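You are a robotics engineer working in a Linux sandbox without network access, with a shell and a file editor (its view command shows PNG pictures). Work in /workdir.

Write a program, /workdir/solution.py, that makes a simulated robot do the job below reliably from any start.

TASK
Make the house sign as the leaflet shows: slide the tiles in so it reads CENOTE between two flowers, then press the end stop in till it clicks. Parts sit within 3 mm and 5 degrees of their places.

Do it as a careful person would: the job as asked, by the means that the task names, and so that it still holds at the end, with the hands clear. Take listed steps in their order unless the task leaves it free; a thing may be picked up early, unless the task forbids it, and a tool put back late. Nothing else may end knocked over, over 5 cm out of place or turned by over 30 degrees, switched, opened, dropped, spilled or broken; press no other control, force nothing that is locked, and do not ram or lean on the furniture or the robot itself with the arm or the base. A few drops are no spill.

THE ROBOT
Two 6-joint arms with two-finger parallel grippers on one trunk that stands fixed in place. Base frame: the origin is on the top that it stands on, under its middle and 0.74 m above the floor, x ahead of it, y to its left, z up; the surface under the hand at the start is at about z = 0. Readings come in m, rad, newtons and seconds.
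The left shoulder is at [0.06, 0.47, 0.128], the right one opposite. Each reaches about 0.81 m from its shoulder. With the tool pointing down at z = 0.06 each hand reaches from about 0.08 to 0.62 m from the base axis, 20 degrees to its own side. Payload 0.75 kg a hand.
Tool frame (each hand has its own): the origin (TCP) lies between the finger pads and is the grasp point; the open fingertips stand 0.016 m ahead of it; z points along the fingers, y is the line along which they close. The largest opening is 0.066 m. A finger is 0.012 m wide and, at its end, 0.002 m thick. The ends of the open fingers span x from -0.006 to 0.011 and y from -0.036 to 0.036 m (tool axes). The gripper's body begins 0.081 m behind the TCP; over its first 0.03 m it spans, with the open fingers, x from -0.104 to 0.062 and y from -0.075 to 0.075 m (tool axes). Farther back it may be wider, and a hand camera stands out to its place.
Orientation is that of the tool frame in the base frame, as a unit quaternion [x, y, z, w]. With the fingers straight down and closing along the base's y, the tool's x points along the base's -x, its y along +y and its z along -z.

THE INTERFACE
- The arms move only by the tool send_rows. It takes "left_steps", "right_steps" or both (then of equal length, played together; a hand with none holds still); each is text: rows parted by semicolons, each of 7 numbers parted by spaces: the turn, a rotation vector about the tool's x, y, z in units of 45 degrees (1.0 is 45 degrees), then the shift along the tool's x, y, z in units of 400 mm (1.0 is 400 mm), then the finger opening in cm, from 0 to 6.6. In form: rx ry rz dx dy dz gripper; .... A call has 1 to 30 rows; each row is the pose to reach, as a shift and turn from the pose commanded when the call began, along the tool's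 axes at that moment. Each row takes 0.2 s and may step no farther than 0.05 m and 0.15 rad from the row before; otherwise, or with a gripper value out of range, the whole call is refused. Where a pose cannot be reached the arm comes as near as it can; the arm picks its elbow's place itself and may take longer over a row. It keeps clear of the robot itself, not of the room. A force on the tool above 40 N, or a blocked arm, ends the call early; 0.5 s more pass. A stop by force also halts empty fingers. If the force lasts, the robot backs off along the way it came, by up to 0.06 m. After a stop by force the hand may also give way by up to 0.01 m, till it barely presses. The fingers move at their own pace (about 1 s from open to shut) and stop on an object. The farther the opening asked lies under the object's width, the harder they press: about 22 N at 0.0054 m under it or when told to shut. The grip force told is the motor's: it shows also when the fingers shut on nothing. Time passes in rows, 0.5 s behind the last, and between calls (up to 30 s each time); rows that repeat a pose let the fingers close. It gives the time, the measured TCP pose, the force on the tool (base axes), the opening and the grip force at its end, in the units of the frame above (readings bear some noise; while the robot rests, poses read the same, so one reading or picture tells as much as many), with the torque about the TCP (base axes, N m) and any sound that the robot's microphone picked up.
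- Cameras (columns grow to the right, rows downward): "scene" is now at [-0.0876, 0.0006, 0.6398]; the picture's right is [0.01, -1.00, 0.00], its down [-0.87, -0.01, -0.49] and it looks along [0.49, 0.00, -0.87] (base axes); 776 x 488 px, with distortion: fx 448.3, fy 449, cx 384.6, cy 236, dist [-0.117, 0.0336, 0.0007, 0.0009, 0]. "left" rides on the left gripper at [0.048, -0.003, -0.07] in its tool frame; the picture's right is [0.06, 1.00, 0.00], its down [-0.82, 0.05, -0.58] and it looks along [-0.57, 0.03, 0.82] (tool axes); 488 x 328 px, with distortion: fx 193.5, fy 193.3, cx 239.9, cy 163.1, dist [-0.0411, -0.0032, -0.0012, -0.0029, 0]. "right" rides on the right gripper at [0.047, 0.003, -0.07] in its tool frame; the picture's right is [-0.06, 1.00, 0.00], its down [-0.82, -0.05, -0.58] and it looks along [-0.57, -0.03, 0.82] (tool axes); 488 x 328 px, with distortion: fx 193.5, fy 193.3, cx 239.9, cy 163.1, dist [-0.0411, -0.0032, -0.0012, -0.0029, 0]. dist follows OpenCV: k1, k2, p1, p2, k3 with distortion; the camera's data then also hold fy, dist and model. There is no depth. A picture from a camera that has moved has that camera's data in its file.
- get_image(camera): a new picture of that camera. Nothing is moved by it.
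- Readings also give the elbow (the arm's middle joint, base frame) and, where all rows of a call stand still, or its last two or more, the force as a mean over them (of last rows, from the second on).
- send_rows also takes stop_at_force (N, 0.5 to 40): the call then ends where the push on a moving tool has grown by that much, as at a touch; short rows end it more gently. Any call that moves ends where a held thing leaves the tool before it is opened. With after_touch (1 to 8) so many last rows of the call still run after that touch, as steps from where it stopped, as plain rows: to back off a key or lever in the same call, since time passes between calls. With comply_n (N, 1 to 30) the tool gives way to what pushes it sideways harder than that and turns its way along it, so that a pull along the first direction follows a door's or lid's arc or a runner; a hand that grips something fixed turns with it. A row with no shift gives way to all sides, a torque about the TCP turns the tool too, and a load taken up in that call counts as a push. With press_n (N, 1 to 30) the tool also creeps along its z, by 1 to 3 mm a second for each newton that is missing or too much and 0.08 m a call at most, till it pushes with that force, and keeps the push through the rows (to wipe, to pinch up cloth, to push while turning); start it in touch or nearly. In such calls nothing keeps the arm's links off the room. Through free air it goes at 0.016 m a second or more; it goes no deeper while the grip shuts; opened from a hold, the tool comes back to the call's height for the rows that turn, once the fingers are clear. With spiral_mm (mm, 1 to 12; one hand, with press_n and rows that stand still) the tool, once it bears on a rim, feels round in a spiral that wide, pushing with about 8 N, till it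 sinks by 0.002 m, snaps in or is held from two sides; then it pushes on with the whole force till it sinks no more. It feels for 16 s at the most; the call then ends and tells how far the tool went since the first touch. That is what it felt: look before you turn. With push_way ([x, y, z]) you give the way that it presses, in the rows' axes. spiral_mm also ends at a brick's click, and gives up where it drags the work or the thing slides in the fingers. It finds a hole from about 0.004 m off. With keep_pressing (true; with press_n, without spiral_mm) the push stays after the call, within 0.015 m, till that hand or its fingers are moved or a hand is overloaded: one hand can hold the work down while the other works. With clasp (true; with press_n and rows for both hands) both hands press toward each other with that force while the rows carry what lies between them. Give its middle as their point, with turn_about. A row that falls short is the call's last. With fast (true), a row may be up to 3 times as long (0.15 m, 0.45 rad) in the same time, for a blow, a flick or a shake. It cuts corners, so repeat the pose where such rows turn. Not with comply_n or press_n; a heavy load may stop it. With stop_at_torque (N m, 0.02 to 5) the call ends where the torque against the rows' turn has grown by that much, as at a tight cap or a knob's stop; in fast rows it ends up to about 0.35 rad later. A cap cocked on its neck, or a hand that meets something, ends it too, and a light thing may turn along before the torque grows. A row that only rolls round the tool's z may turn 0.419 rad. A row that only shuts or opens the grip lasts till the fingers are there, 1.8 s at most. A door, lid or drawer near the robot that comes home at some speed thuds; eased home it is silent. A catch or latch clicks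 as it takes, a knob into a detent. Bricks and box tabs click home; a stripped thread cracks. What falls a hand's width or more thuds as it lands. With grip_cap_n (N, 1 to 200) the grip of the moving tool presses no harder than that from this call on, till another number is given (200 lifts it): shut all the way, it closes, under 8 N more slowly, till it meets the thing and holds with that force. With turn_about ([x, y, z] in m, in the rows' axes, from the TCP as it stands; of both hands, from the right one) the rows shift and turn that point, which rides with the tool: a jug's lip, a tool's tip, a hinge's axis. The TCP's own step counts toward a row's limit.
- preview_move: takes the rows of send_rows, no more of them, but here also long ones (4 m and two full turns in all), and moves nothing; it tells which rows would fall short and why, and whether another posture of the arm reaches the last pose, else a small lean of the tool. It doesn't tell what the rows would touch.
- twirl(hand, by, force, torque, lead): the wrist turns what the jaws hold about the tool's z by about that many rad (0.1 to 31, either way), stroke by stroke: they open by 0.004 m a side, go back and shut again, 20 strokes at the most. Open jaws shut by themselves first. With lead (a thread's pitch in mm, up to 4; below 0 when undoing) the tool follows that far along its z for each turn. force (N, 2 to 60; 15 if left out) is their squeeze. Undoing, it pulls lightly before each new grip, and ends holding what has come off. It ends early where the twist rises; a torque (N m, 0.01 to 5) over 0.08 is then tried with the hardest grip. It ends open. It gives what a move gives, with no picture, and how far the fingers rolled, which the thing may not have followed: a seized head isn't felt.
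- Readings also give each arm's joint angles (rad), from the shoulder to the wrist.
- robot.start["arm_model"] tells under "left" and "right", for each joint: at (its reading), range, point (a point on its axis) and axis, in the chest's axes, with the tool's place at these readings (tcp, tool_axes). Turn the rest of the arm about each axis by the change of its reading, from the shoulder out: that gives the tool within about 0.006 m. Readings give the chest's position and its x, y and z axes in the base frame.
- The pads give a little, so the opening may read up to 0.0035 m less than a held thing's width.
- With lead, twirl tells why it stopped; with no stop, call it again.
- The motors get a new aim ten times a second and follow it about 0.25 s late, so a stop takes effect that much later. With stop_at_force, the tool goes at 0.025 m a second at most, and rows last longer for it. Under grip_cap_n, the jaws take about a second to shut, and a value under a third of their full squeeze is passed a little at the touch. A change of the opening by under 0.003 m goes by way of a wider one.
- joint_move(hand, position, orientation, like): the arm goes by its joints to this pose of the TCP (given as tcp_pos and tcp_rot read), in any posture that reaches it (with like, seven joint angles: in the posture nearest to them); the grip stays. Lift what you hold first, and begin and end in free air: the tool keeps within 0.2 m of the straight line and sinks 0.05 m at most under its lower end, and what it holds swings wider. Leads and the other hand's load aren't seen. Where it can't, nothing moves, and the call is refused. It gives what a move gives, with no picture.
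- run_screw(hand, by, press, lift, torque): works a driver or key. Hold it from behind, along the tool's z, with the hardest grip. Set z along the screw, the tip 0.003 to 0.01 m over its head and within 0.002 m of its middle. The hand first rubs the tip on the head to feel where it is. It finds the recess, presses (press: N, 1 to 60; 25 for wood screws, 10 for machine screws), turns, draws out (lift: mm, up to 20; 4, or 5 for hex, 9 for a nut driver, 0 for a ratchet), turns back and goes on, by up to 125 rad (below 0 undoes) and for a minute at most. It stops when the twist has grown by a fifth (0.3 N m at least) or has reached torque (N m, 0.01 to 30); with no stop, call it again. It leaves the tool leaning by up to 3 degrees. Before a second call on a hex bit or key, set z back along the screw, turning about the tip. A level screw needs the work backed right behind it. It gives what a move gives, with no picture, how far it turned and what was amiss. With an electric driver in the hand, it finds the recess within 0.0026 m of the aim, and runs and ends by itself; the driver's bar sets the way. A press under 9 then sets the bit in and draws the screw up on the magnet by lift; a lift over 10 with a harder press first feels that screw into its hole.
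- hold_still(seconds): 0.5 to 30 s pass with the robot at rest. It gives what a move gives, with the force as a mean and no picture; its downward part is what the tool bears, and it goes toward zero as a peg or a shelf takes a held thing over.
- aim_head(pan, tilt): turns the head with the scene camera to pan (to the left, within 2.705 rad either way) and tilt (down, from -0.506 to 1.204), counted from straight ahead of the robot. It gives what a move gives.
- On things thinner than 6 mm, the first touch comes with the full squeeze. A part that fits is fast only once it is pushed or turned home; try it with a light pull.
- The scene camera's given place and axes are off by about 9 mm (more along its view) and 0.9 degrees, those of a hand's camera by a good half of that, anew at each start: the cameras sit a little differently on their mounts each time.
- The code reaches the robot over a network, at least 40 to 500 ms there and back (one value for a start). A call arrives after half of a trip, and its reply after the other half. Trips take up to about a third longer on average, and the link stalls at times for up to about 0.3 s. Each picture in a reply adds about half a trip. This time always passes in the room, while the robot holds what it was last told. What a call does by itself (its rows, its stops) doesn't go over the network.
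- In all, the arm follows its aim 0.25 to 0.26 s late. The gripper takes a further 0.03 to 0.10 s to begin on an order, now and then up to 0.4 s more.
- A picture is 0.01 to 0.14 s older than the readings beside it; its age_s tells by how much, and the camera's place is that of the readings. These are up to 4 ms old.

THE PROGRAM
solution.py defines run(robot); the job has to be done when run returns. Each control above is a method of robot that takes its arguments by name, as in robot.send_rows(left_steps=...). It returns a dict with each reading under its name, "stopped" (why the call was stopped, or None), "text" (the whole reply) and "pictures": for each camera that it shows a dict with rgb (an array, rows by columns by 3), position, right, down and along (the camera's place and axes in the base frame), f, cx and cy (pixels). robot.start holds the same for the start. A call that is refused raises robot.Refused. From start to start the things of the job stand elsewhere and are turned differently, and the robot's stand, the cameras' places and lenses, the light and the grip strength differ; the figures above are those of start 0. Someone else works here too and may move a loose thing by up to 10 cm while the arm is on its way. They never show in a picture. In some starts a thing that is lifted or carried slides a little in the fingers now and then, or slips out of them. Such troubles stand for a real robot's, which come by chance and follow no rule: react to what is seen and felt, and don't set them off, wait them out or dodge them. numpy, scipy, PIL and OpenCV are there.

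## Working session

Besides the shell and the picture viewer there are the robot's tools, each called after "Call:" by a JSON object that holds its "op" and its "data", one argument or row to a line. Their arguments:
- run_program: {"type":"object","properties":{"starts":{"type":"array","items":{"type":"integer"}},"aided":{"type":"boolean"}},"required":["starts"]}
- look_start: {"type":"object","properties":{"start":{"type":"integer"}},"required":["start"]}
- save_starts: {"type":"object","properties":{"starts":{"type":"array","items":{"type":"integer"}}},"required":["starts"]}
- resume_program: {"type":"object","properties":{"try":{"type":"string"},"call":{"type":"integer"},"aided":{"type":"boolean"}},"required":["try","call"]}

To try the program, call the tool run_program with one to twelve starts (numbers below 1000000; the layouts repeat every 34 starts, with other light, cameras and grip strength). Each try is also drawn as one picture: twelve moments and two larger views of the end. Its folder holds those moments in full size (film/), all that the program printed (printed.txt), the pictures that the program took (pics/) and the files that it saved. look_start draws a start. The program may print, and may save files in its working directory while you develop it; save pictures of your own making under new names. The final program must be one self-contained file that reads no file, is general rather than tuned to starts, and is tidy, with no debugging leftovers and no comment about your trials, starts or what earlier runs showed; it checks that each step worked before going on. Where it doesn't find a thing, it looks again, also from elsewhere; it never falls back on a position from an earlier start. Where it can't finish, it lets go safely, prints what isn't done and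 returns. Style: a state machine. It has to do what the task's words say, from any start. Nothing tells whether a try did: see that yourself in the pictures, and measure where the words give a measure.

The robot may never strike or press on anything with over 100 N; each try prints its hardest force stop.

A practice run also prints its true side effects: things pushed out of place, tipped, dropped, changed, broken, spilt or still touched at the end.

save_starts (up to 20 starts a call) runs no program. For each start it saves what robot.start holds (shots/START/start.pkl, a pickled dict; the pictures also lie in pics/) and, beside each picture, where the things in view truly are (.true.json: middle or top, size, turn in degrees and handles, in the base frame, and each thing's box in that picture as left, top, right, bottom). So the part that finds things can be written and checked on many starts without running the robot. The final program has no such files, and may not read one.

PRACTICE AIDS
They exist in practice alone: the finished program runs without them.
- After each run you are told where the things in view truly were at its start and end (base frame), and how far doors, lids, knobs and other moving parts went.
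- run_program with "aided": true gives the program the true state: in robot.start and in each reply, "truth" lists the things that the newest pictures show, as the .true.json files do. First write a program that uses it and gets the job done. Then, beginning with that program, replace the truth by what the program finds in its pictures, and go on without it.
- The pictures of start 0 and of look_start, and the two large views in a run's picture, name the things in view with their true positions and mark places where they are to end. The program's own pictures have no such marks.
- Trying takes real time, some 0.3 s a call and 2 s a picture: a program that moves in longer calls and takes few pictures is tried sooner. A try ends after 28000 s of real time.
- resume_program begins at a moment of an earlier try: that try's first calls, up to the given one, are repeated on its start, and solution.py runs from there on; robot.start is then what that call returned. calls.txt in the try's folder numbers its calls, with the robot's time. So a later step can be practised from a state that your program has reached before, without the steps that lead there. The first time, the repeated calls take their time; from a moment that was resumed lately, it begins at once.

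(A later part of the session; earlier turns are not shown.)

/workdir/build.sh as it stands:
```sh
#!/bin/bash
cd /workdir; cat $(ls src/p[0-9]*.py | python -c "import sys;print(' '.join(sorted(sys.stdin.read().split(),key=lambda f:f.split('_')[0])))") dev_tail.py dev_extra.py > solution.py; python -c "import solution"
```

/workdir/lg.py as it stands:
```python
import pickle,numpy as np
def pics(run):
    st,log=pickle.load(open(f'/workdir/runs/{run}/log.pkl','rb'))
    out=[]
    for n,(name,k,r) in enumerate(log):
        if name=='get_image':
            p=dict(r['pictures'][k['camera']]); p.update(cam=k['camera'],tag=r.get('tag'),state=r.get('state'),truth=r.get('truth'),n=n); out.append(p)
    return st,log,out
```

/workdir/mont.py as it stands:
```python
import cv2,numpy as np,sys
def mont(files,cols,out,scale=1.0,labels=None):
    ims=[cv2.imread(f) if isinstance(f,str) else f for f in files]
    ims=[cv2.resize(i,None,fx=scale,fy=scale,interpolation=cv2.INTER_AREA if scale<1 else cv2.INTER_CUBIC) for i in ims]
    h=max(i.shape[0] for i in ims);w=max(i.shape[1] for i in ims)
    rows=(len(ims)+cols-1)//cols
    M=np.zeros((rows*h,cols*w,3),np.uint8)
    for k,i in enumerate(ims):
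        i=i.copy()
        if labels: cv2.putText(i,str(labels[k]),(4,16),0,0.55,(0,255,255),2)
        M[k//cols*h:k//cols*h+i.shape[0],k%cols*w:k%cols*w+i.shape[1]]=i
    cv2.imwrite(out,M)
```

```bash
cd /workdir && cat src/p8_job.py dev_tail.py dev_extra.py V.py
```

```text
# ---------------------------------------------------------------- the job

FACE_UP = pose(rotation=np.array([[0, -1, 0], [-1, 0, 0], [0, 0, -1.0]]))
TILE_OPENING, SLIDE_OPENING, TILE_SQUEEZE = 57 * MM, 53 * MM, 38 * MM
LAY_X, SLID_X, HOME_X = 42 * MM, -24 * MM, -33 * MM
LOOK_HEIGHT = 45 * MM
MOST_TROUBLES = 14


@dataclass(eq=False)
class Tile:
    kind: str
    pose: np.ndarray


def tile_hold(flip, pitch):
    """A tile's pose in tool axes when it is gripped across its width, the tips just above its back."""
    depth = TILE_THICKNESS - 1.2 * MM - 5 * MM * abs(np.sin(pitch))
    return pose(TIP) @ spin(y=pitch) @ FACE_UP @ spin(z=flip * np.pi) @ shift(z=depth)


def like(thing, other):
    """The pose, turned half round if that brings it nearer the other's."""
    return thing @ spin(z=np.pi) if thing[:2, 0] @ other[:2, 0] < 0 else thing


class Job:
    """A state machine: each state is a method that checks its own work and gives the next state."""

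    def __init__(self, robot):
        self.robot = robot
        self.hands = [Hand(robot, side) for side in ("left", "right")]
        self.correction = np.zeros(6)
        self.frame = None
        self.tiles = []
        self.count = 0
        self.hand = self.tile = self.hold = self.relay = None
        self.troubles = 0

    def run(self):
        state = self.prepare
        while state:
            note("==", state.__name__, self.count, self.hand and self.hand.side, self.robot.last.get("time_s"))  # DEV
            try:
                state = state()
            except (Trouble, self.robot.Refused) as trouble:
                print(f"{state.__name__}: {trouble}")
                note("TROUBLE", trouble)  # DEV
                self.troubles += 1
                state = self.recover if self.troubles <= 4 else None

    # -- seeing

    def overview(self):
        view = View(self.robot.get_image(camera="scene")["pictures"]["scene"])
        view.pose = nudged(view.pose, self.correction)
        return view

    def note_leaflet(self, view):
        leaflet = find_leaflet(view)
        for hand in self.hands:
            hand.leaflet = hand.leaflet if leaflet is None else leaflet

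    def spot_tile(self, view, tile, reach):
        """The pose of a tile that should lie within reach of its last known place, or None."""
        x, y, z = tile.pose[:3, 3]
        fit = fit_tile(view, tile.kind, tile.pose)
        if fit[1] < 0.9 or gap(fit[0], tile.pose) > 25 * MM:
            size = reach + 0.06
            others = [t.pose for t in self.tiles if t is not tile and t.kind == tile.kind]
            found = [place for _, place, _ in find_tiles(view, [tile.kind], (x - size, x + size, y - size, y + size), z, 3)
                     if gap(place, tile.pose) < reach and all(gap(place, other) > 35 * MM for other in others)]
            if not found:
                return None
            fit = fit_tile(view, tile.kind, min(found, key=lambda place: gap(place, tile.pose)))
        note("spot", tile.kind, fit[1], fit[2], step_between(tile.pose, fit[0]) / U6)  # DEV
        if fit[1] < 0.85 or fit[2] < 0.5:
            return None
        return like(fit[0], tile.pose) if tile.kind in SAME_UPSIDE_DOWN else fit[0]

    def spot_frame(self, view):
        """Refines the frame's pose from a hand's picture of its mouth."""
        frame, shares = fit_frame(view, self.frame, (6 * MM, 6 * MM, 2 * MM, DEG / 2, DEG / 2, 2 * DEG), (12, 7, 4, 2, 2))
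        note("frame", np.array([*shares["rim"], *shares["slot"]]), step_between(self.frame, frame) / U6, frame[:3, 3] / MM)  # DEV
        if shares["rim"][0] < 0.1 or shares["rim"][1] < 0.6:
            raise Trouble("the frame is not where it was")
        self.frame = levelled(frame)

    def look_past_tile(self):
        """Measures the tile between the fingers and the frame behind it. Gives the tile's pose."""
        view = self.hand.look()
        tile, likeness, share = fit_tile(view, self.tile.kind, self.hand.tool @ self.hold)
        note("held", likeness, share, step_between(self.hand.tool @ self.hold, tile) / U6)  # DEV
        if likeness < 0.8:
            raise Trouble("the tile is not between the fingers")
        self.hold = inverse(self.hand.tool) @ tile
        hide_tile(view, tile)
        self.spot_frame(view)
        return tile

    def in_channel(self, x, lift=0.0):
        return self.frame @ shift(x, 0, TILE_THICKNESS + lift)

    def height_over(self, start, goal):
        """The height of what lies near the way between two poses."""
        top = FLOOR + LIP_TOP + 10 * MM
        way = start[:2, 3] + np.linspace(0, 1, 20)[:, None] * (goal - start)[:2, 3]
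        for tile in self.tiles:
            if np.linalg.norm(way - tile.pose[:2, 3], axis=1).min() < 0.14:
                top = max(top, apply(tile.pose, tile_corners())[:, 2].max())
        return top

    def go(self, hand, goal):
        """Brings an empty hand to a pose, the other one out of its way."""
        for other in self.hands:
            if other is not hand:
                self.park(other)
        hand.travel(goal, self.height_over(hand.tool, goal) + 25 * MM)

    def park(self, hand):
        if np.linalg.norm(step_between(hand.tool, hand.home)) > 0.05:
            hand.travel(hand.home, 0.08)

    def carry(self, place):
        """Carries the held tile low over the table to a place."""
        hand = self.hand
        goal = place @ inverse(self.hold)
        load = apply(self.hold, tile_corners(depth=TILE_THICKNESS))
        hang = max(apply(tool, TIP)[2] - apply(tool, load)[:, 2].min() for tool in (hand.tool, goal))
        hand.travel(goal, self.height_over(hand.tool, goal) + hang + 12 * MM, [load])
        self.check_grip()

    def check_grip(self):
        if not TILE_WIDTH - 6 * MM < self.hand.opening < TILE_WIDTH + 3 * MM:
            raise Trouble("no tile is in the fingers")

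    # -- planning

    def best_hold(self, hand, tile, places):
        """The easiest way for a hand to take a tile and bring it to these places, as (cost, hold)."""
        options = []
        for flip, pitch in itertools.product((0, 1), np.arange(-32, 33, 8) * DEG):
            hold = tile_hold(flip, pitch)
            grasp, goals = tile @ inverse(hold), [place @ inverse(hold) for place in places]
            strain = hand.strain(grasp, grasp @ shift(z=-LOOK_HEIGHT), *goals, *(raised(goal, 30 * MM) for goal in goals))
            roll = abs(hand.joints_for(grasp)[5]) + abs(hand.joints_for(grasp)[5] - hand.joints_for(goals[0])[5])
            options.append((strain + 4 * abs(pitch) + 2 * np.linalg.norm(lean_and_heading(grasp)[0]) + 0.15 * roll, hold))
        return min(options, key=lambda option: option[0])

    def plan_tile(self, tile):
        """The easiest way to the mouth, as (cost, hand, hold, the place on the lips where the other hand takes over)."""
        mouth = [self.in_channel(LAY_X), self.in_channel(SLID_X)]
        options = [(*self.best_hold(hand, tile.pose, mouth), hand, None) for hand in self.hands]
        if min(option[0] for option in options) > 4:
            spots = sorted(np.arange(CLOSED_END + 0.04, -0.06, 0.04), key=lambda x: abs(self.in_channel(x)[1, 3]))[:4]
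            for x, way, (giver, taker) in itertools.product(spots, (0, np.pi), (self.hands, self.hands[::-1])):
                relay = shift(x, 0, LIP_TOP + TILE_THICKNESS) @ spin(z=way)
                cost, hold = self.best_hold(giver, tile.pose, [self.frame @ relay])
                if np.isfinite(cost):
                    options.append((3 + cost + self.best_hold(taker, self.frame @ relay, mouth)[0], hold, giver, relay))
        return min(options, key=lambda option: option[0])

    # -- states

    def prepare(self):
        for hand in sorted(self.hands, key=lambda hand: -abs(hand.tool[1, 3])):
            hand.anchor()
            hand.find_mount()
            hand.move(hand.home)
        self.robot.aim_head(pan=0.0, tilt=1.05)
        return self.calibrate

    def calibrate(self):
        """Each hand looks at the tiles from several poses, which ties the arms and the cameras together."""
        scene = self.overview()
        self.note_leaflet(scene)
        self.tiles = [Tile(kind, place) for kind, place, _ in find_tiles(scene, sorted(set(SIGN)), TABLE)]
        looks = [(None, None, {number: inverse(scene.pose) @ tile.pose for number, tile in enumerate(self.tiles)})]
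        for hand in self.hands:
            side = np.sign(hand.home[1, 3])
            reach = {tile: gap(tile.pose, pose(hand.links.shoulder)) for tile in self.tiles}
            near, far = (min(reach, key=lambda tile: abs(reach[tile] - best)) for best in (0.3, 0.52))
            for tile, heading, pitch in ((far, 0, 10), (far, -80, 0), (near, -80, 0), (near, 10, -10)):
                goal = downward((*tile.pose[:2, 3], 0.1), side * heading * DEG, pitch * DEG) @ shift(x=0.01)
                while (hand.clearance(goal) < 0.04 or hand.leeway(goal) < 0.15) and goal[0, 3] > 0.25:
                    goal = shift(-0.01) @ goal
                self.go(hand, goal)
                view = hand.look()
                seen = {number: self.spot_tile(view, other, 0.045) for number, other in enumerate(self.tiles)
                        if gap(other.pose, goal) < 0.13}
                looks.append((hand, hand.q, {number: inverse(view.pose) @ place for number, place in seen.items() if place is not None}))
        offsets, correction, places = calibrate(scene.pose, [tile.pose for tile in self.tiles], looks)
        note("offsets", [o / DEG for o in offsets.values()], correction / U6, *("\n%s %s" % (t.kind, step_between(np.eye(4), p) / U6) for t, p in zip(self.tiles, places)))  # DEV
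        self.correction = correction
        for hand in self.hands:
            hand.offsets = offsets[hand]
            hand.take(hand.reply)
        return self.survey

    def survey(self):
        """Finds everything anew, and how far the sign has got."""
        for hand in self.hands:
            self.park(hand)
        view = self.overview()
        self.note_leaflet(view)
        self.frame = find_frame(view, 1 * MM)
        if self.frame is None:
            raise Trouble("the frame is not in sight")
        known, self.tiles, inside = self.tiles, [], []
        for kind, place, _ in find_tiles(view, sorted(set(SIGN)), TABLE):
            if kind in SAME_UPSIDE_DOWN:
                before = [tile.pose for tile in known if tile.kind == kind and gap(tile.pose, place) < 0.12]
                place = like(place, min(before, key=lambda other: gap(other, place), default=spin(z=-np.pi / 2)))
            local = inverse(self.frame) @ place
            on_lips = any(gap(tile.pose, place) < 0.02 and tile.pose[2, 3] > FLOOR + LIP_TOP for tile in known)
            if CLOSED_END < local[0, 3] < LIP_END + TILE_WIDTH / 2 - 5 * MM and abs(local[1, 3]) < 4 * MM and abs(local[1, 0]) < 0.1 and not on_lips:
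                inside.append((local[0, 3], kind))
            else:
                self.tiles.append(Tile(kind, place))
        word = "".join(kind for _, kind in sorted(inside))
        note("survey", word, step_between(np.eye(4), self.frame) / U6, *("\n%s %s" % (t.kind, step_between(np.eye(4), t.pose) / U6) for t in self.tiles))  # DEV
        if not SIGN.startswith(word):
            raise Trouble(f"the sign reads {word}")
        self.count = len(word)
        return self.fetch_tile if self.count < len(SIGN) else self.push_home

    def fetch_tile(self):
        plans = {tile: self.plan_tile(tile) for tile in self.tiles if tile.kind == SIGN[self.count]}
        if not plans:
            raise Trouble(f"tile {SIGN[self.count]} is not in sight")
        self.tile = tile = min(plans, key=lambda tile: plans[tile][0])
        cost, self.hold, self.hand, self.relay = plans[tile]
        hand = self.hand
        note("plan", tile.kind, cost, hand.side, turn_vector(self.hold @ inverse(tile_hold(0, 0))) / DEG, self.relay is not None)  # DEV
        if not np.isfinite(cost):
            raise Trouble(f"tile {tile.kind} is out of reach")
        hand.asked_opening = WIDE_OPEN
        self.go(hand, tile.pose @ inverse(self.hold) @ shift(z=-LOOK_HEIGHT))
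        expected, seen = tile.pose, self.spot_tile(hand.look(), tile, 0.13)
        if seen is None:
            raise Trouble(f"tile {tile.kind} is not where it was")
        tile.pose = levelled(seen) if tilt_of(seen) < 3 * DEG else seen
        step = step_between(expected, tile.pose)
        if np.linalg.norm(step[:3]) > 15 * MM or np.linalg.norm(step[3:]) > 10 * DEG:
            return self.fetch_tile
        grasp = tile.pose @ inverse(self.hold)
        hand.asked_opening = TILE_OPENING
        hand.move(grasp @ shift(z=-25 * MM), grasp, free=False)
        hand.settle(grasp, 2 * MM, 1.2 * MM, 2)
        note("grasp miss", (apply(hand.tool, TIP) - apply(grasp, TIP)) / MM)  # DEV
        self.hold = inverse(hand.tool) @ tile.pose
        self.hold[1, 3] = 0
        hand.grip(TILE_SQUEEZE)
        note("gripped", hand.opening / MM, hand.reply[hand.side + "_gripper_force"])  # DEV
        self.check_grip()
        self.tiles.remove(tile)
        return self.lay_tile if self.relay is None else self.pass_tile

    def set_down(self, place, height):
        """Lowers the held tile onto a place of the frame, from a last look at that height, and lets go."""
        hand = self.hand
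        self.carry(raised(self.frame @ place, 28 * MM))
        self.look_past_tile()
        hand.move(raised(self.frame @ place, height) @ inverse(self.hold))
        self.look_past_tile()
        hand.settle(raised(self.frame @ place, height) @ inverse(self.hold), 0.5 * MM, 2 * MM)
        note("above", step_between(self.frame @ place, hand.tool @ self.hold) / U6)  # DEV
        hand.move(raised(self.frame @ place, -2.5 * MM) @ inverse(self.hold), speed=0.5, free=False)
        note("down", step_between(self.frame @ place, hand.tool @ self.hold) / U6)  # DEV
        hand.grip(SLIDE_OPENING)
        self.tile.pose = self.look_past_tile()
        note("laid", step_between(self.frame @ place, self.tile.pose) / U6, "tip", apply(inverse(self.frame) @ hand.tool, TIP) / MM)  # DEV
        self.tiles.append(self.tile)
        return step_between(self.frame @ place, self.tile.pose)

    def pass_tile(self):
        """Lays the tile across the frame's lips for the other hand."""
        self.set_down(self.relay, 6 * MM)
        self.hand.grip(TILE_OPENING)
        return self.fetch_tile

    def lay_tile(self):
        miss = self.set_down(shift(LAY_X, 0, TILE_THICKNESS), 9 * MM)
        if abs(miss[1]) > 3 * MM or np.linalg.norm(miss[3:5]) > 2.5 * DEG:
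            raise Trouble("the tile does not lie flat in the mouth")
        return self.slide_tile

    def slide_tile(self):
        """Slides the tile under the lips between the loose fingers; the front one pushes the others on."""
        hand, tile = self.hand, self.tile
        end = SLID_X + (6 * MM if self.count == len(SIGN) - 1 else 0)
        start = hand.tool
        tips = apply(inverse(self.frame) @ start, TIP)
        lowest = min(apply(start, TIP + (side * 5 * MM, 0, 0))[2] for side in (1, -1))
        rise = tile.pose[2, 3] - 5 * MM - lowest
        pushed = end - (SLIDE_OPENING - TILE_WIDTH) / 2 - tips[0]
        for part in (0.5, 1):
            goal = pose(self.frame[:3, :3] @ (part * pushed, -tips[1], rise)) @ start
            hand.move(*([raised(start, rise)] if part < 1 else []), goal, speed=0.35, free=False)
            note("slide", part, (apply(hand.tool, TIP) - apply(goal, TIP)) @ self.frame[:3, :3] / MM, hand.reply[hand.side + "_force"])  # DEV
        back = pose(self.frame[:3, 0] * 1.5 * MM) @ hand.tool
        hand.asked_opening = SLIDE_OPENING
        hand.move(back, raised(back, 20 * MM), pose(self.frame[:3, 0] * 20 * MM) @ raised(back, 50 * MM))
        tile.pose = self.in_channel(end)
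        view = hand.look()
        self.spot_frame(view)
        seen = self.spot_tile(view, tile, 0.06)
        miss = None if seen is None else step_between(self.in_channel(end), seen)
        note("slid", None if seen is None else miss / U6)  # DEV
        if miss is None or miss[0] > 12 * MM or abs(miss[1]) > 3 * MM or abs(miss[2]) > 4 * MM:
            raise Trouble("the tile did not slide in")
        self.tiles.remove(tile)
        self.count += 1
        return self.fetch_tile if self.count < len(SIGN) else self.push_home

    def push_home(self):
        """Pushes the row of tiles up to the closed end with the shut fingertips."""
        last = Tile(SIGN[-1], self.in_channel(HOME_X))
        places = [self.in_channel(x) for x in (30 * MM, -10 * MM)]
        _, hold, hand = min(((*self.best_hold(hand, places[0], places), hand) for hand in self.hands), key=lambda option: option[0])
        self.hand = hand

        def tool_at(x, lift):
            return self.in_channel(x, lift + 1.8 * MM) @ inverse(hold)

        for extra in (0, 3 * MM, 6 * MM):
            hand.asked_opening = WIDE_OPEN
            self.go(hand, tool_at(-5 * MM, LOOK_HEIGHT))
            view = hand.look()
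            self.spot_frame(view)
            seen = self.spot_tile(view, last, 0.045)
            if seen is None:
                raise Trouble("the last tile is not in the frame")
            x = apply(inverse(self.frame), seen[:3, 3])[0]
            note("home", x / MM, step_between(self.in_channel(x), seen) / U6)  # DEV
            if extra > 4 * MM:
                break
            hand.asked_opening = 0
            behind = x + TILE_WIDTH / 2 + 14 * MM
            hand.move(tool_at(behind, 25 * MM), tool_at(behind, 0), speed=0.5)
            hand.settle(tool_at(behind, 0), 2 * MM, 1 * MM)
            goal = tool_at(HOME_X + TILE_WIDTH / 2 + 2 * MM - extra, 0)
            hand.move(goal, speed=0.2, free=False)
            note("pushed", (apply(hand.tool, TIP) - apply(goal, TIP)) @ self.frame[:3, :3] / MM, hand.reply[hand.side + "_force"])  # DEV
            hand.move(tool_at(HOME_X + TILE_WIDTH / 2 + 12 * MM, 3 * MM), tool_at(HOME_X + TILE_WIDTH / 2 + 12 * MM, 30 * MM))
        return self.stop_pictures

    def recover(self):
        for hand in self.hands:
            if hand.aim is None:
                hand.play([np.r_[hand.read[2, :3] * 0.02 * k, 0, 0, 0] for k in (1, 2, 3)])
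                hand.anchor()
            if hand.asked_opening < SLIDE_OPENING:
                hand.grip(TILE_OPENING)
        return self.survey


def run(robot):
    Job(robot).run()


import pickle, time, traceback
np.set_printoptions(precision=2, suppress=True, linewidth=200)
U6 = np.array([MM] * 3 + [DEG] * 3)
_notes = []
def note(*a):
    _notes.append('[%d] ' % len(_R.log) + ' '.join('%.2f' % x if isinstance(x, float) else str(x) for x in a))
class Logged:
    def __init__(s, robot):
        s._r = robot; s.start = robot.start; s.Refused = robot.Refused; s.log = []; s.last = {}
    def __getattr__(s, name):
        f = getattr(s._r, name)
        def call(**k):
            r = f(**k)
            if name == 'get_image': r['state'] = s.last
            else:
                s.last = {**s.last, **{a: b for a, b in r.items() if a not in ('pictures', 'text', 'truth')}}
                odd = [l for l in r['text'].split('\n') if not l.startswith(('left_', 'right_', 'time_s', 'chest', 'head pan', 'left joints', 'right joints'))]
            s.log.append((name, k, r))
            if name != 'get_image' and odd: note('TEXT', r['stopped'], odd)
            return r
        return call
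_views = []
def _keep(cls, name):
    f = getattr(cls, name)
    def g(self, *a, **k):
        v = f(self, *a, **k)
        _views.append(dict(n=len(_R.log), pose=v.pose.copy(), side=getattr(self, 'side', 'scene'), tool=getattr(self, 'tool', None), opening=getattr(self, 'opening', None),
                           frame=_J.frame, hold=_J.hold, kind=_J.tile and _J.tile.kind))
        return v
    setattr(cls, name, g)
_keep(Hand, 'look'); _keep(Job, 'overview')
def run(robot):
    global _R, _J
    _R = Logged(robot); _J = Job(_R)
    try:
        _J.run()
    except Exception:
        note(traceback.format_exc()); print(traceback.format_exc()[-500:])
    finally:
        open('notes.txt', 'w').write('\n'.join(_notes) + '\n')
        pickle.dump((_R.start, _R.log), open('log.pkl', 'wb')); pickle.dump(_views, open('views.pkl', 'wb'))
def _stop_pictures(self):
    T = self.robot.start.get('truth')
    if not T: return None
    c = [t for t in T if 'stop' in t['name']][0]; hand = self.hands[1]; hand.asked_opening = WIDE_OPEN
    for heading, pitch, z in ((0, 0, .06), (60, 0, .06), (120, 0, .06), (180, 0, .06), (-90, 0, .06), (0, 35, .05), (90, 35, .05), (-90, 35, .05)):
        g = downward((*c['centre'][:2], z), wrapped((c['yaw'] + heading) * DEG), pitch * DEG) @ shift(.01 - pitch * .0007)
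        if np.isfinite(hand.strain(g)) and apply(g, HAND_POINTS)[:, 2].min() > .038:
            self.go(hand, g); hand.look(); note('stop picture', heading, pitch)
    self.park(hand); self.overview()
Job.stop_pictures = _stop_pictures
import glob,pickle,json,time
for _f in sorted(glob.glob('/workdir/src/p[0-9]*.py'),key=lambda f:f.split('_')[0]): exec(compile(open(_f).read(),_f,'exec'))
U6=np.array([MM]*3+[DEG]*3); note=print
np.set_printoptions(precision=2,suppress=True,linewidth=200)
from mont import mont
from lg import pics
def shot(s): return pickle.load(open(f'/workdir/shots/{s}/start.pkl','rb'))
def truth(s): return json.load(open(f'/workdir/shots/{s}/pics/000_scene.true.json'))['things']
KINDS='*CENOTE*'
ORDER='*CENOTE*'
def overlay(v,segs,box=None,s=4,gam=.6,pad=25):
    px=np.concatenate([v.project(np.array(x)) for x in segs]); 
    if box is None: box=(max(0,int(px[:,0].min())-pad),int(px[:,0].max())+pad,max(0,int(px[:,1].min())-pad),int(px[:,1].max())+pad)
    x0,x1,y0,y1=box; im=v.rgb[y0:y1,x0:x1,::-1]; im=cv2.resize((255*np.clip(im/220.,0,1)**gam).astype(np.uint8),None,fx=s,fy=s,interpolation=cv2.INTER_CUBIC)
    for a,b in segs:
        a,b=np.array(a),np.array(b); n=max(3,int(np.linalg.norm(b-a)/.004))
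        for p in v.project(a+(b-a)*np.linspace(0,1,n)[:,None]): cv2.circle(im,(int((p[0]-x0+.5)*s),int((p[1]-y0+.5)*s)),1,(0,0,255),-1)
    return im
def fsegs(v,F,length=.16): return [apply(F,np.array(e[:2])) for e in frame_outline(apply(inverse(F),v.pose[:3,3]),length)]
```

```bash
cd /workdir && ./build.sh && cat lg.py mont.py
```

```text
import pickle,numpy as np
def pics(run):
    st,log=pickle.load(open(f'/workdir/runs/{run}/log.pkl','rb'))
    out=[]
    for n,(name,k,r) in enumerate(log):
        if name=='get_image':
            p=dict(r['pictures'][k['camera']]); p.update(cam=k['camera'],tag=r.get('tag'),state=r.get('state'),truth=r.get('truth'),n=n); out.append(p)
    return st,log,out
import cv2,numpy as np,sys
def mont(files,cols,out,scale=1.0,labels=None):
    ims=[cv2.imread(f) if isinstance(f,str) else f for f in files]
    ims=[cv2.resize(i,None,fx=scale,fy=scale,interpolation=cv2.INTER_AREA if scale<1 else cv2.INTER_CUBIC) for i in ims]
    h=max(i.shape[0] for i in ims);w=max(i.shape[1] for i in ims)
    rows=(len(ims)+cols-1)//cols
    M=np.zeros((rows*h,cols*w,3),np.uint8)
    for k,i in enumerate(ims):
        i=i.copy()
        if labels: cv2.putText(i,str(labels[k]),(4,16),0,0.55,(0,255,255),2)
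        M[k//cols*h:k//cols*h+i.shape[0],k%cols*w:k%cols*w+i.shape[1]]=i
    cv2.imwrite(out,M)
```

Call:
{"op": "run_program", "data": {
  "starts": [0,4,10],
  "aided": true
}}

```text
start 0: the program ran to its end; ended at 191 s after 82 calls; force stops 0; side effects: none; picture: runs/008_start0/film.png
truly, at the start (base frame, m): iron sign frame middle [0.22, 0.114, 0.01], turned -102.0 degrees; flower tile middle [0.41, -0.122, 0.016], turned -85.0 degrees; letter tile middle [0.405, 0.12, 0.016], turned -90.0 degrees; letter tile middle [0.404, -0.272, 0.016], turned 97.0 degrees; letter tile middle [0.405, 0.283, 0.016], turned -85.0 degrees; letter tile middle [0.405, -0.04, 0.016], turned -90.0 degrees; letter tile middle [0.41, 0.201, 0.016], turned 91.0 degrees; letter tile middle [0.406, 0.033, 0.016], turned -85.0 degrees; flower tile middle [0.428, -0.194, 0.015], turned -90.0 degrees; end stop middle [0.25, -0.33, 0.017], turned -90.0 degrees; leaflet middle [0.612, -0.042, 0.133], turned -96.0 degrees
truly, at the end (base frame, m): iron sign frame middle [0.22, 0.114, 0.01], turned -102.0 degrees; flower tile middle [0.171, -0.06, 0.02], turned -102.0 degrees; letter tile middle [0.271, 0.396, 0.004], turned 77.0 degrees; letter tile middle [0.404, -0.272, 0.016], turned 97.0 degrees; letter tile middle [0.405, 0.283, 0.016], turned -85.0 degrees; letter tile middle [0.405, -0.04, 0.016], turned -90.0 degrees; letter tile middle [0.41, 0.201, 0.016], turned 91.0 degrees; letter tile middle [0.406, 0.033, 0.016], turned -85.0 degrees; flower tile middle [0.195, 0.055, 0.025], turned 77.0 degrees; end stop middle [0.25, -0.33, 0.017], turned -90.0 degrees
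lay_tile: the frame is not where it was
lay_tile: the frame is not where it was
pass_tile: the frame is not where it was
lay_tile: the frame is not where it was
survey: the sign reads C*

start 4: the program ran to its end; ended at 218 s after 117 calls; force stops 0; side effects: none; picture: runs/008_start4/film.png
truly, at the start (base frame, m): iron sign frame middle [0.209, -0.076, 0.01], turned -101.0 degrees; flower tile middle [0.399, -0.215, 0.016], turned -88.0 degrees; letter tile middle [0.404, 0.036, 0.016], turned -89.0 degrees; letter tile middle [0.405, -0.38, 0.016], turned 96.0 degrees; letter tile middle [0.399, 0.235, 0.014], turned -91.0 degrees; letter tile middle [0.4, -0.139, 0.016], turned -95.0 degrees; letter tile middle [0.406, 0.137, 0.016], turned 81.0 degrees; letter tile middle [0.404, -0.056, 0.016], turned -90.0 degrees; flower tile middle [0.399, -0.29, 0.016], turned -94.0 degrees; end stop middle [0.323, -0.415, 0.013], turned -7.0 degrees; leaflet middle [0.598, -0.01, 0.133], turned -88.0 degrees
truly, at the end (base frame, m): iron sign frame middle [0.209, -0.076, 0.01], turned -101.0 degrees; flower tile middle [0.399, -0.215, 0.016], turned -88.0 degrees; letter tile middle [0.179, -0.165, 0.014], turned -102.0 degrees; letter tile middle [0.405, -0.38, 0.016], turned 96.0 degrees; letter tile middle [0.225, 0.071, 0.025], turned -101.0 degrees; letter tile middle [0.4, -0.139, 0.016], turned -95.0 degrees; letter tile middle [0.406, 0.137, 0.016], turned 81.0 degrees; letter tile middle [0.168, -0.22, 0.014], turned -102.0 degrees; flower tile middle [0.188, -0.118, 0.014], turned -102.0 degrees; end stop middle [0.323, -0.415, 0.013], turned -7.0 degrees
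slide_tile: the tile did not slide in
pass_tile: the frame is not where it was
survey: the sign reads N*CE
survey: the sign reads N*CE
survey: the sign reads N*CE

start 10: the program ran to its end; ended at 239 s after 104 calls; force stops 0; side effects: none; picture: runs/008_start10/film.png
truly, at the start (base frame, m): iron sign frame middle [0.224, -0.091, 0.01], turned 64.0 degrees; flower tile middle [0.458, -0.174, 0.016], turned -96.0 degrees; letter tile middle [0.447, 0.057, 0.016], turned -88.0 degrees; letter tile middle [0.456, -0.337, 0.016], turned 86.0 degrees; letter tile middle [0.449, 0.239, 0.016], turned -88.0 degrees; letter tile middle [0.447, -0.077, 0.016], turned -90.0 degrees; letter tile middle [0.459, 0.167, 0.016], turned 94.0 degrees; letter tile middle [0.455, -0.01, 0.016], turned -90.0 degrees; flower tile middle [0.459, -0.266, 0.016], turned -92.0 degrees; end stop middle [0.355, -0.391, 0.007], turned 158.0 degrees; leaflet middle [0.667, -0.031, 0.133], turned -97.0 degrees
truly, at the end (base frame, m): iron sign frame middle [0.224, -0.091, 0.01], turned 64.0 degrees; flower tile middle [0.125, -0.337, 0.004], turned -115.0 degrees; letter tile middle [0.447, 0.057, 0.016], turned -88.0 degrees; letter tile middle [0.456, -0.337, 0.016], turned 86.0 degrees; letter tile middle [0.449, 0.239, 0.016], turned -88.0 degrees; letter tile middle [0.447, -0.077, 0.016], turned -90.0 degrees; letter tile middle [0.459, 0.167, 0.016], turned 94.0 degrees; letter tile middle [0.455, -0.01, 0.016], turned -90.0 degrees; flower tile middle [0.31, 0.06, 0.021], turned -116.0 degrees; end stop middle [0.355, -0.391, 0.007], turned 158.0 degrees
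lay_tile: the frame is not where it was
lay_tile: the tile is not between the fingers
lay_tile: the right arm stopped short (out of reach)
fetch_tile: the right arm stopped short (stopped in row 12 (right hand): the arm was blocked (arm near the robot's body); the commanded pose is now the measured one)
fetch_tile: the right arm stopped short (out of reach)
```

```bash
cd /workdir && cat runs/008_start0/notes.txt; ls runs/008_start0 runs/008_start0/pics | head -80
```

```text
[0] == prepare 0 None None
[6] left mount 0.95 [4.19 2.27 7.25 0.33 0.02 0.12]
[13] right mount 0.88 [-3.68 -3.39  4.37  0.3   0.21 -0.18]
[15] == calibrate 0 None 24.50
[18] spot C 1.00 0.94 [  3.7  -14.05   3.62  -1.28  -0.91  -2.23]
[18] spot T 0.98 0.82 [-3.51 10.56  1.12  2.43 -0.25 -1.7 ]
[18] spot E 1.00 0.83 [  2.79 -19.42   7.34  -1.21  -1.2   -2.09]
[20] spot C 1.00 0.95 [  4.22 -13.52   4.82  -1.44  -2.34  -2.18]
[20] spot E 0.99 0.98 [  3.18 -19.33   9.92  -1.84  -1.41  -2.31]
[22] spot N 1.00 0.94 [  3.91 -13.15   4.99  -1.45  -1.35  -1.86]
[22] spot T 0.99 1.00 [-4.15 14.25  6.31  1.76  2.83 -1.98]
[24] spot N 1.00 1.00 [  6.29 -12.02   5.5   -2.41  -2.24  -1.66]
[24] spot T 1.00 0.71 [-6.46 12.55  7.25  1.05  2.84 -1.32]
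[27] spot O 0.99 0.94 [ -5.62 -12.04   4.74   3.53  -0.12   2.47]
[27] spot * 0.98 0.77 [-6.16 -3.34  9.62  3.57 -0.54  2.33]
[27] spot * 0.99 1.00 [-6.6  -8.69  7.06  3.58 -1.43  2.28]
[29] spot O 0.93 0.94 [-2.54 -6.59  1.78  4.27 -1.69  2.14]
[29] spot * 0.98 0.78 [-3.49 -0.68  6.16  3.72 -0.41  1.74]
[29] spot * 0.99 1.00 [-3.65 -4.82  4.36  4.64 -1.84  1.46]
[31] spot E 0.99 1.00 [-2.99  6.48  5.14 -3.66  3.5   2.38]
[31] spot * 0.97 1.00 [ 3.06 -7.16  4.99  4.41 -1.77  2.58]
[33] spot E 0.99 1.00 [-2.51  7.11  2.73 -3.81  1.24  1.92]
[33] spot * 0.98 0.52 [ 2.86 -7.95  4.42  3.92 -2.45  1.99]
[33] calibration [0.22 0.17 0.25 0.39 0.28 0.27 0.29 0.12 0.29 0.64 0.53 0.37 0.27 0.16 0.64 0.34 0.35 0.4  0.26 0.2  0.68 0.41 0.34 0.54 0.5  0.3  0.57 0.01 0.33 0.2  0.24 0.52 0.43 1.96 0.19] [0.02, 0.02, 0.02, 0.02, 0.02, 0.02, np.False_, 0.02]
[33] offsets [array([-1.09, -0.83,  1.54,  1.71, -0.45, -3.23]), array([-1.37,  0.23, -0.39,  3.54,  3.3 ,  0.19])] [ -7.06   5.8  -15.35  -0.65   0.65   0.15] 
C [397.73 121.94  20.     0.01   0.   -90.13] 
O [397.58 -37.82  19.78  -0.16   0.05 -90.  ] 
N [397.54 284.42  20.15  -0.06   0.02 -84.72] 
T [402.71 203.24  20.16  -0.1   -0.06  90.9 ] 
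E [398.72  35.14  19.72   0.3   -0.05 -85.49] 
E [ 395.59 -268.74   20.27   -0.06    0.23   96.89] 
* [ 419.12 -191.93   19.51   10.63  -10.65  -90.03] 
* [ 402.72 -119.21   20.02    0.04   -0.14  -85.01]
[33] == survey 0 None 70.50
[36] survey  [ 164.64  -47.99    8.89   -0.     -0.   -102.35] 
C [397.89 121.89  19.64   0.02   0.27 -90.05] 
O [397.67 -37.9   19.84  -0.1   -0.05 -90.06] 
N [398.31 284.9   19.33  -0.08  -0.5  -84.83] 
T [403.06 203.32  19.67  -0.83  -0.29  90.62] 
E [ 398.52 -270.3    16.83   -0.37    0.26   96.96] 
E [402.22  35.47  15.3    0.47  -0.25 -85.32] 
* [ 419.32 -192.05   18.88   11.01  -10.54  -89.89] 
* [ 404.87 -119.77   17.28    0.54   -0.26  -84.84]
[36] == fetch_tile 0 None 77.40
[36] plan * 0.25 right [0. 0. 0.] False
[38] spot * 0.98 1.00 [-1.7  -2.69  3.01 -0.39 -0.58 -0.19]
[39] grasp miss [-0.63  0.18  0.54]
[40] gripped 47.20 20.80
[40] == lay_tile 0 right 90.30
[42] held 0.94 0.99 [ 0.15 -0.11  0.15 -0.57 -0.34 -0.24]
[42] frame [0.2  0.49 0.88 1.  ] [-3.18 -2.54  0.44 -0.02 -0.01 -0.76] [162.84 -44.34   9.33]
[42] TROUBLE the frame is not where it was
[42] == recover 0 right 94.20
[44] == survey 0 right 96.90
[46] survey  [ 171.65  -17.13    8.73   -0.     -0.   -102.46] 
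C [397.88 121.9   19.65   0.     0.24 -90.04] 
O [397.62 -37.89  19.9   -0.13  -0.11 -90.07] 
N [398.43 284.96  19.18  -0.06  -0.49 -84.84] 
T [402.89 203.25  19.89  -0.82  -0.31  90.61] 
E [402.34  35.48  15.15   0.44  -0.3  -85.33] 
E [ 398.22 -270.12   17.22   -0.35    0.36   96.93] 
* [ 156.    -98.33   15.33    0.74   -0.18 -100.6 ] 
* [ 419.41 -192.07   18.79   10.9   -10.52  -89.91]
[46] == fetch_tile 0 right 101.80
[46] plan * 0.25 right [0. 0. 0.] False
[48] spot * 0.99 1.00 [-3.24 -3.43  2.63 -1.12 -0.57 -0.16]
[49] grasp miss [-0.92  0.41  0.49]
[50] gripped 47.30 19.90
[50] == lay_tile 0 right 115.00
[52] held 0.94 0.98 [ 0.16 -0.2   0.76 -0.63 -0.08 -0.02]
[52] frame [0.27 0.68 0.88 0.  ] [-1.56 -1.87  0.04 -0.01  0.   -0.16] [170.15 -15.2    8.78]
[54] held 0.94 0.98 [ 0.01  0.03 -0.01 -0.59  0.18  0.02]
[54] frame [0.25 0.57 0.65 0.  ] [ 0.21 -0.4   0.15  0.   -0.    0.12] [169.72 -15.32   8.93]
[54] TROUBLE the frame is not where it was
[54] == recover 0 right 120.30
[56] == survey 0 right 123.10
[58] survey  [248.55 332.34   8.98   0.     0.    77.69] 
C [397.98 121.92  19.53   0.06   0.24 -90.03] 
O [397.55 -37.88  19.99  -0.1   -0.07 -90.09] 
N [398.28 284.88  19.37  -0.08  -0.52 -84.83] 
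T [403.1  203.33  19.62  -0.82  -0.32  90.59] 
E [402.38  35.49  15.11   0.51  -0.27 -85.35] 
E [ 398.07 -270.03   17.42   -0.34    0.3    96.95] 
* [ 165.21  -59.52   19.54   14.08   10.14 -101.65] 
* [ 419.3  -192.03   18.91   11.01  -10.45  -89.87]
[58] == fetch_tile 0 right 128.10
[58] plan * 4.24 right [0. 0. 0.] True
[60] spot * 0.98 1.00 [-0.16 -1.42  1.07 -0.48 -1.05 -0.23]
[61] grasp miss [-0.2   0.78  0.57]
[62] gripped 47.30 20.70
[62] == pass_tile 0 right 141.10
[65] held 0.93 0.99 [ 0.2   0.14  0.18  0.15  0.54 -0.02]
[65] frame [0.01 1.   0.   0.  ] [ 0.    0.27 -0.   -0.   -0.   -0.14] [248.28 332.4    8.98]
[65] TROUBLE the frame is not where it was
[65] == recover 0 right 149.30
[67] == survey 0 right 152.10
[70] survey * [253.92 356.74   8.85   0.     0.    77.66] 
C [397.83 121.88  19.72   0.02   0.29 -90.05] 
O [397.59 -37.89  19.93  -0.17  -0.12 -90.05] 
N [398.39 284.94  19.23  -0.06  -0.5  -84.85] 
T [402.78 203.2   20.04  -0.86  -0.24  90.62] 
E [402.31  35.48  15.19   0.44  -0.34 -85.36] 
E [ 398.   -269.99   17.52   -0.26    0.3    96.93] 
* [ 165.13  -59.5    19.75   14.06   10.24 -101.64]
[70] == fetch_tile 1 right 160.10
[70] plan C 0.74 left [  -0.   -0. -180.] False
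[73] spot C 1.00 1.00 [-1.46  0.27  0.54  0.78  0.68  0.11]
[74] grasp miss [0.27 0.24 0.13]
[75] gripped 47.10 20.10
[75] == lay_tile 1 left 176.50
[78] held 0.99 0.99 [-0.05  0.18  0.4   0.31  0.53 -0.14]
[78] frame [0.01 0.   0.65 0.  ] [-0.97 -0.18  0.04  0.   -0.    0.02] [253.89 355.75   8.89]
[78] TROUBLE the frame is not where it was
[78] == recover 1 left 184.50
[80] == survey 1 left 187.20
[82] survey C* [ 180.88   23.98    9.18   -0.     -0.   -102.2 ] 
O [397.65 -37.89  19.85  -0.11  -0.1  -90.08] 
N [398.32 284.9   19.31  -0.02  -0.48 -84.85] 
T [402.84 203.23  19.96  -0.86  -0.25  90.62] 
E [402.28  35.47  15.24   0.46  -0.28 -85.33] 
E [ 398.15 -270.09   17.31   -0.41    0.37   96.96] 
* [ 165.12  -59.5    19.76   13.98   10.23 -101.67]
[82] TROUBLE the sign reads C*
runs/008_start0:
calls.txt
film
film.png
log.pkl
notes.txt
pics
printed.txt
solution.py
views.pkl

runs/008_start0/pics:
000_left.json
000_left.png
000_right.json
000_right.png
000_scene.json
000_scene.png
005_left.json
005_left.png
007_left.json
007_left.png
014_right.json
014_right.png
016_right.json
016_right.png
020_scene.json
020_scene.png
023_left.json
023_left.png
026_left.json
026_left.png
028_left.json
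028_left.png
031_left.json
031_left.png
035_right.json
035_right.png
038_right.json
038_right.png
040_right.json
040_right.png
043_right.json
043_right.png
047_scene.json
047_scene.png
050_right.json
050_right.png
055_right.json
055_right.png
060_scene.json
060_scene.png
063_right.json
063_right.png
068_right.json
068_right.png
070_right.json
070_right.png
075_scene.json
075_scene.png
078_right.json
078_right.png
084_right.json
084_right.png
090_scene.json
090_scene.png
094_left.json
094_left.png
100_left.json
100_left.png
104_scene.json
104_scene.png
```

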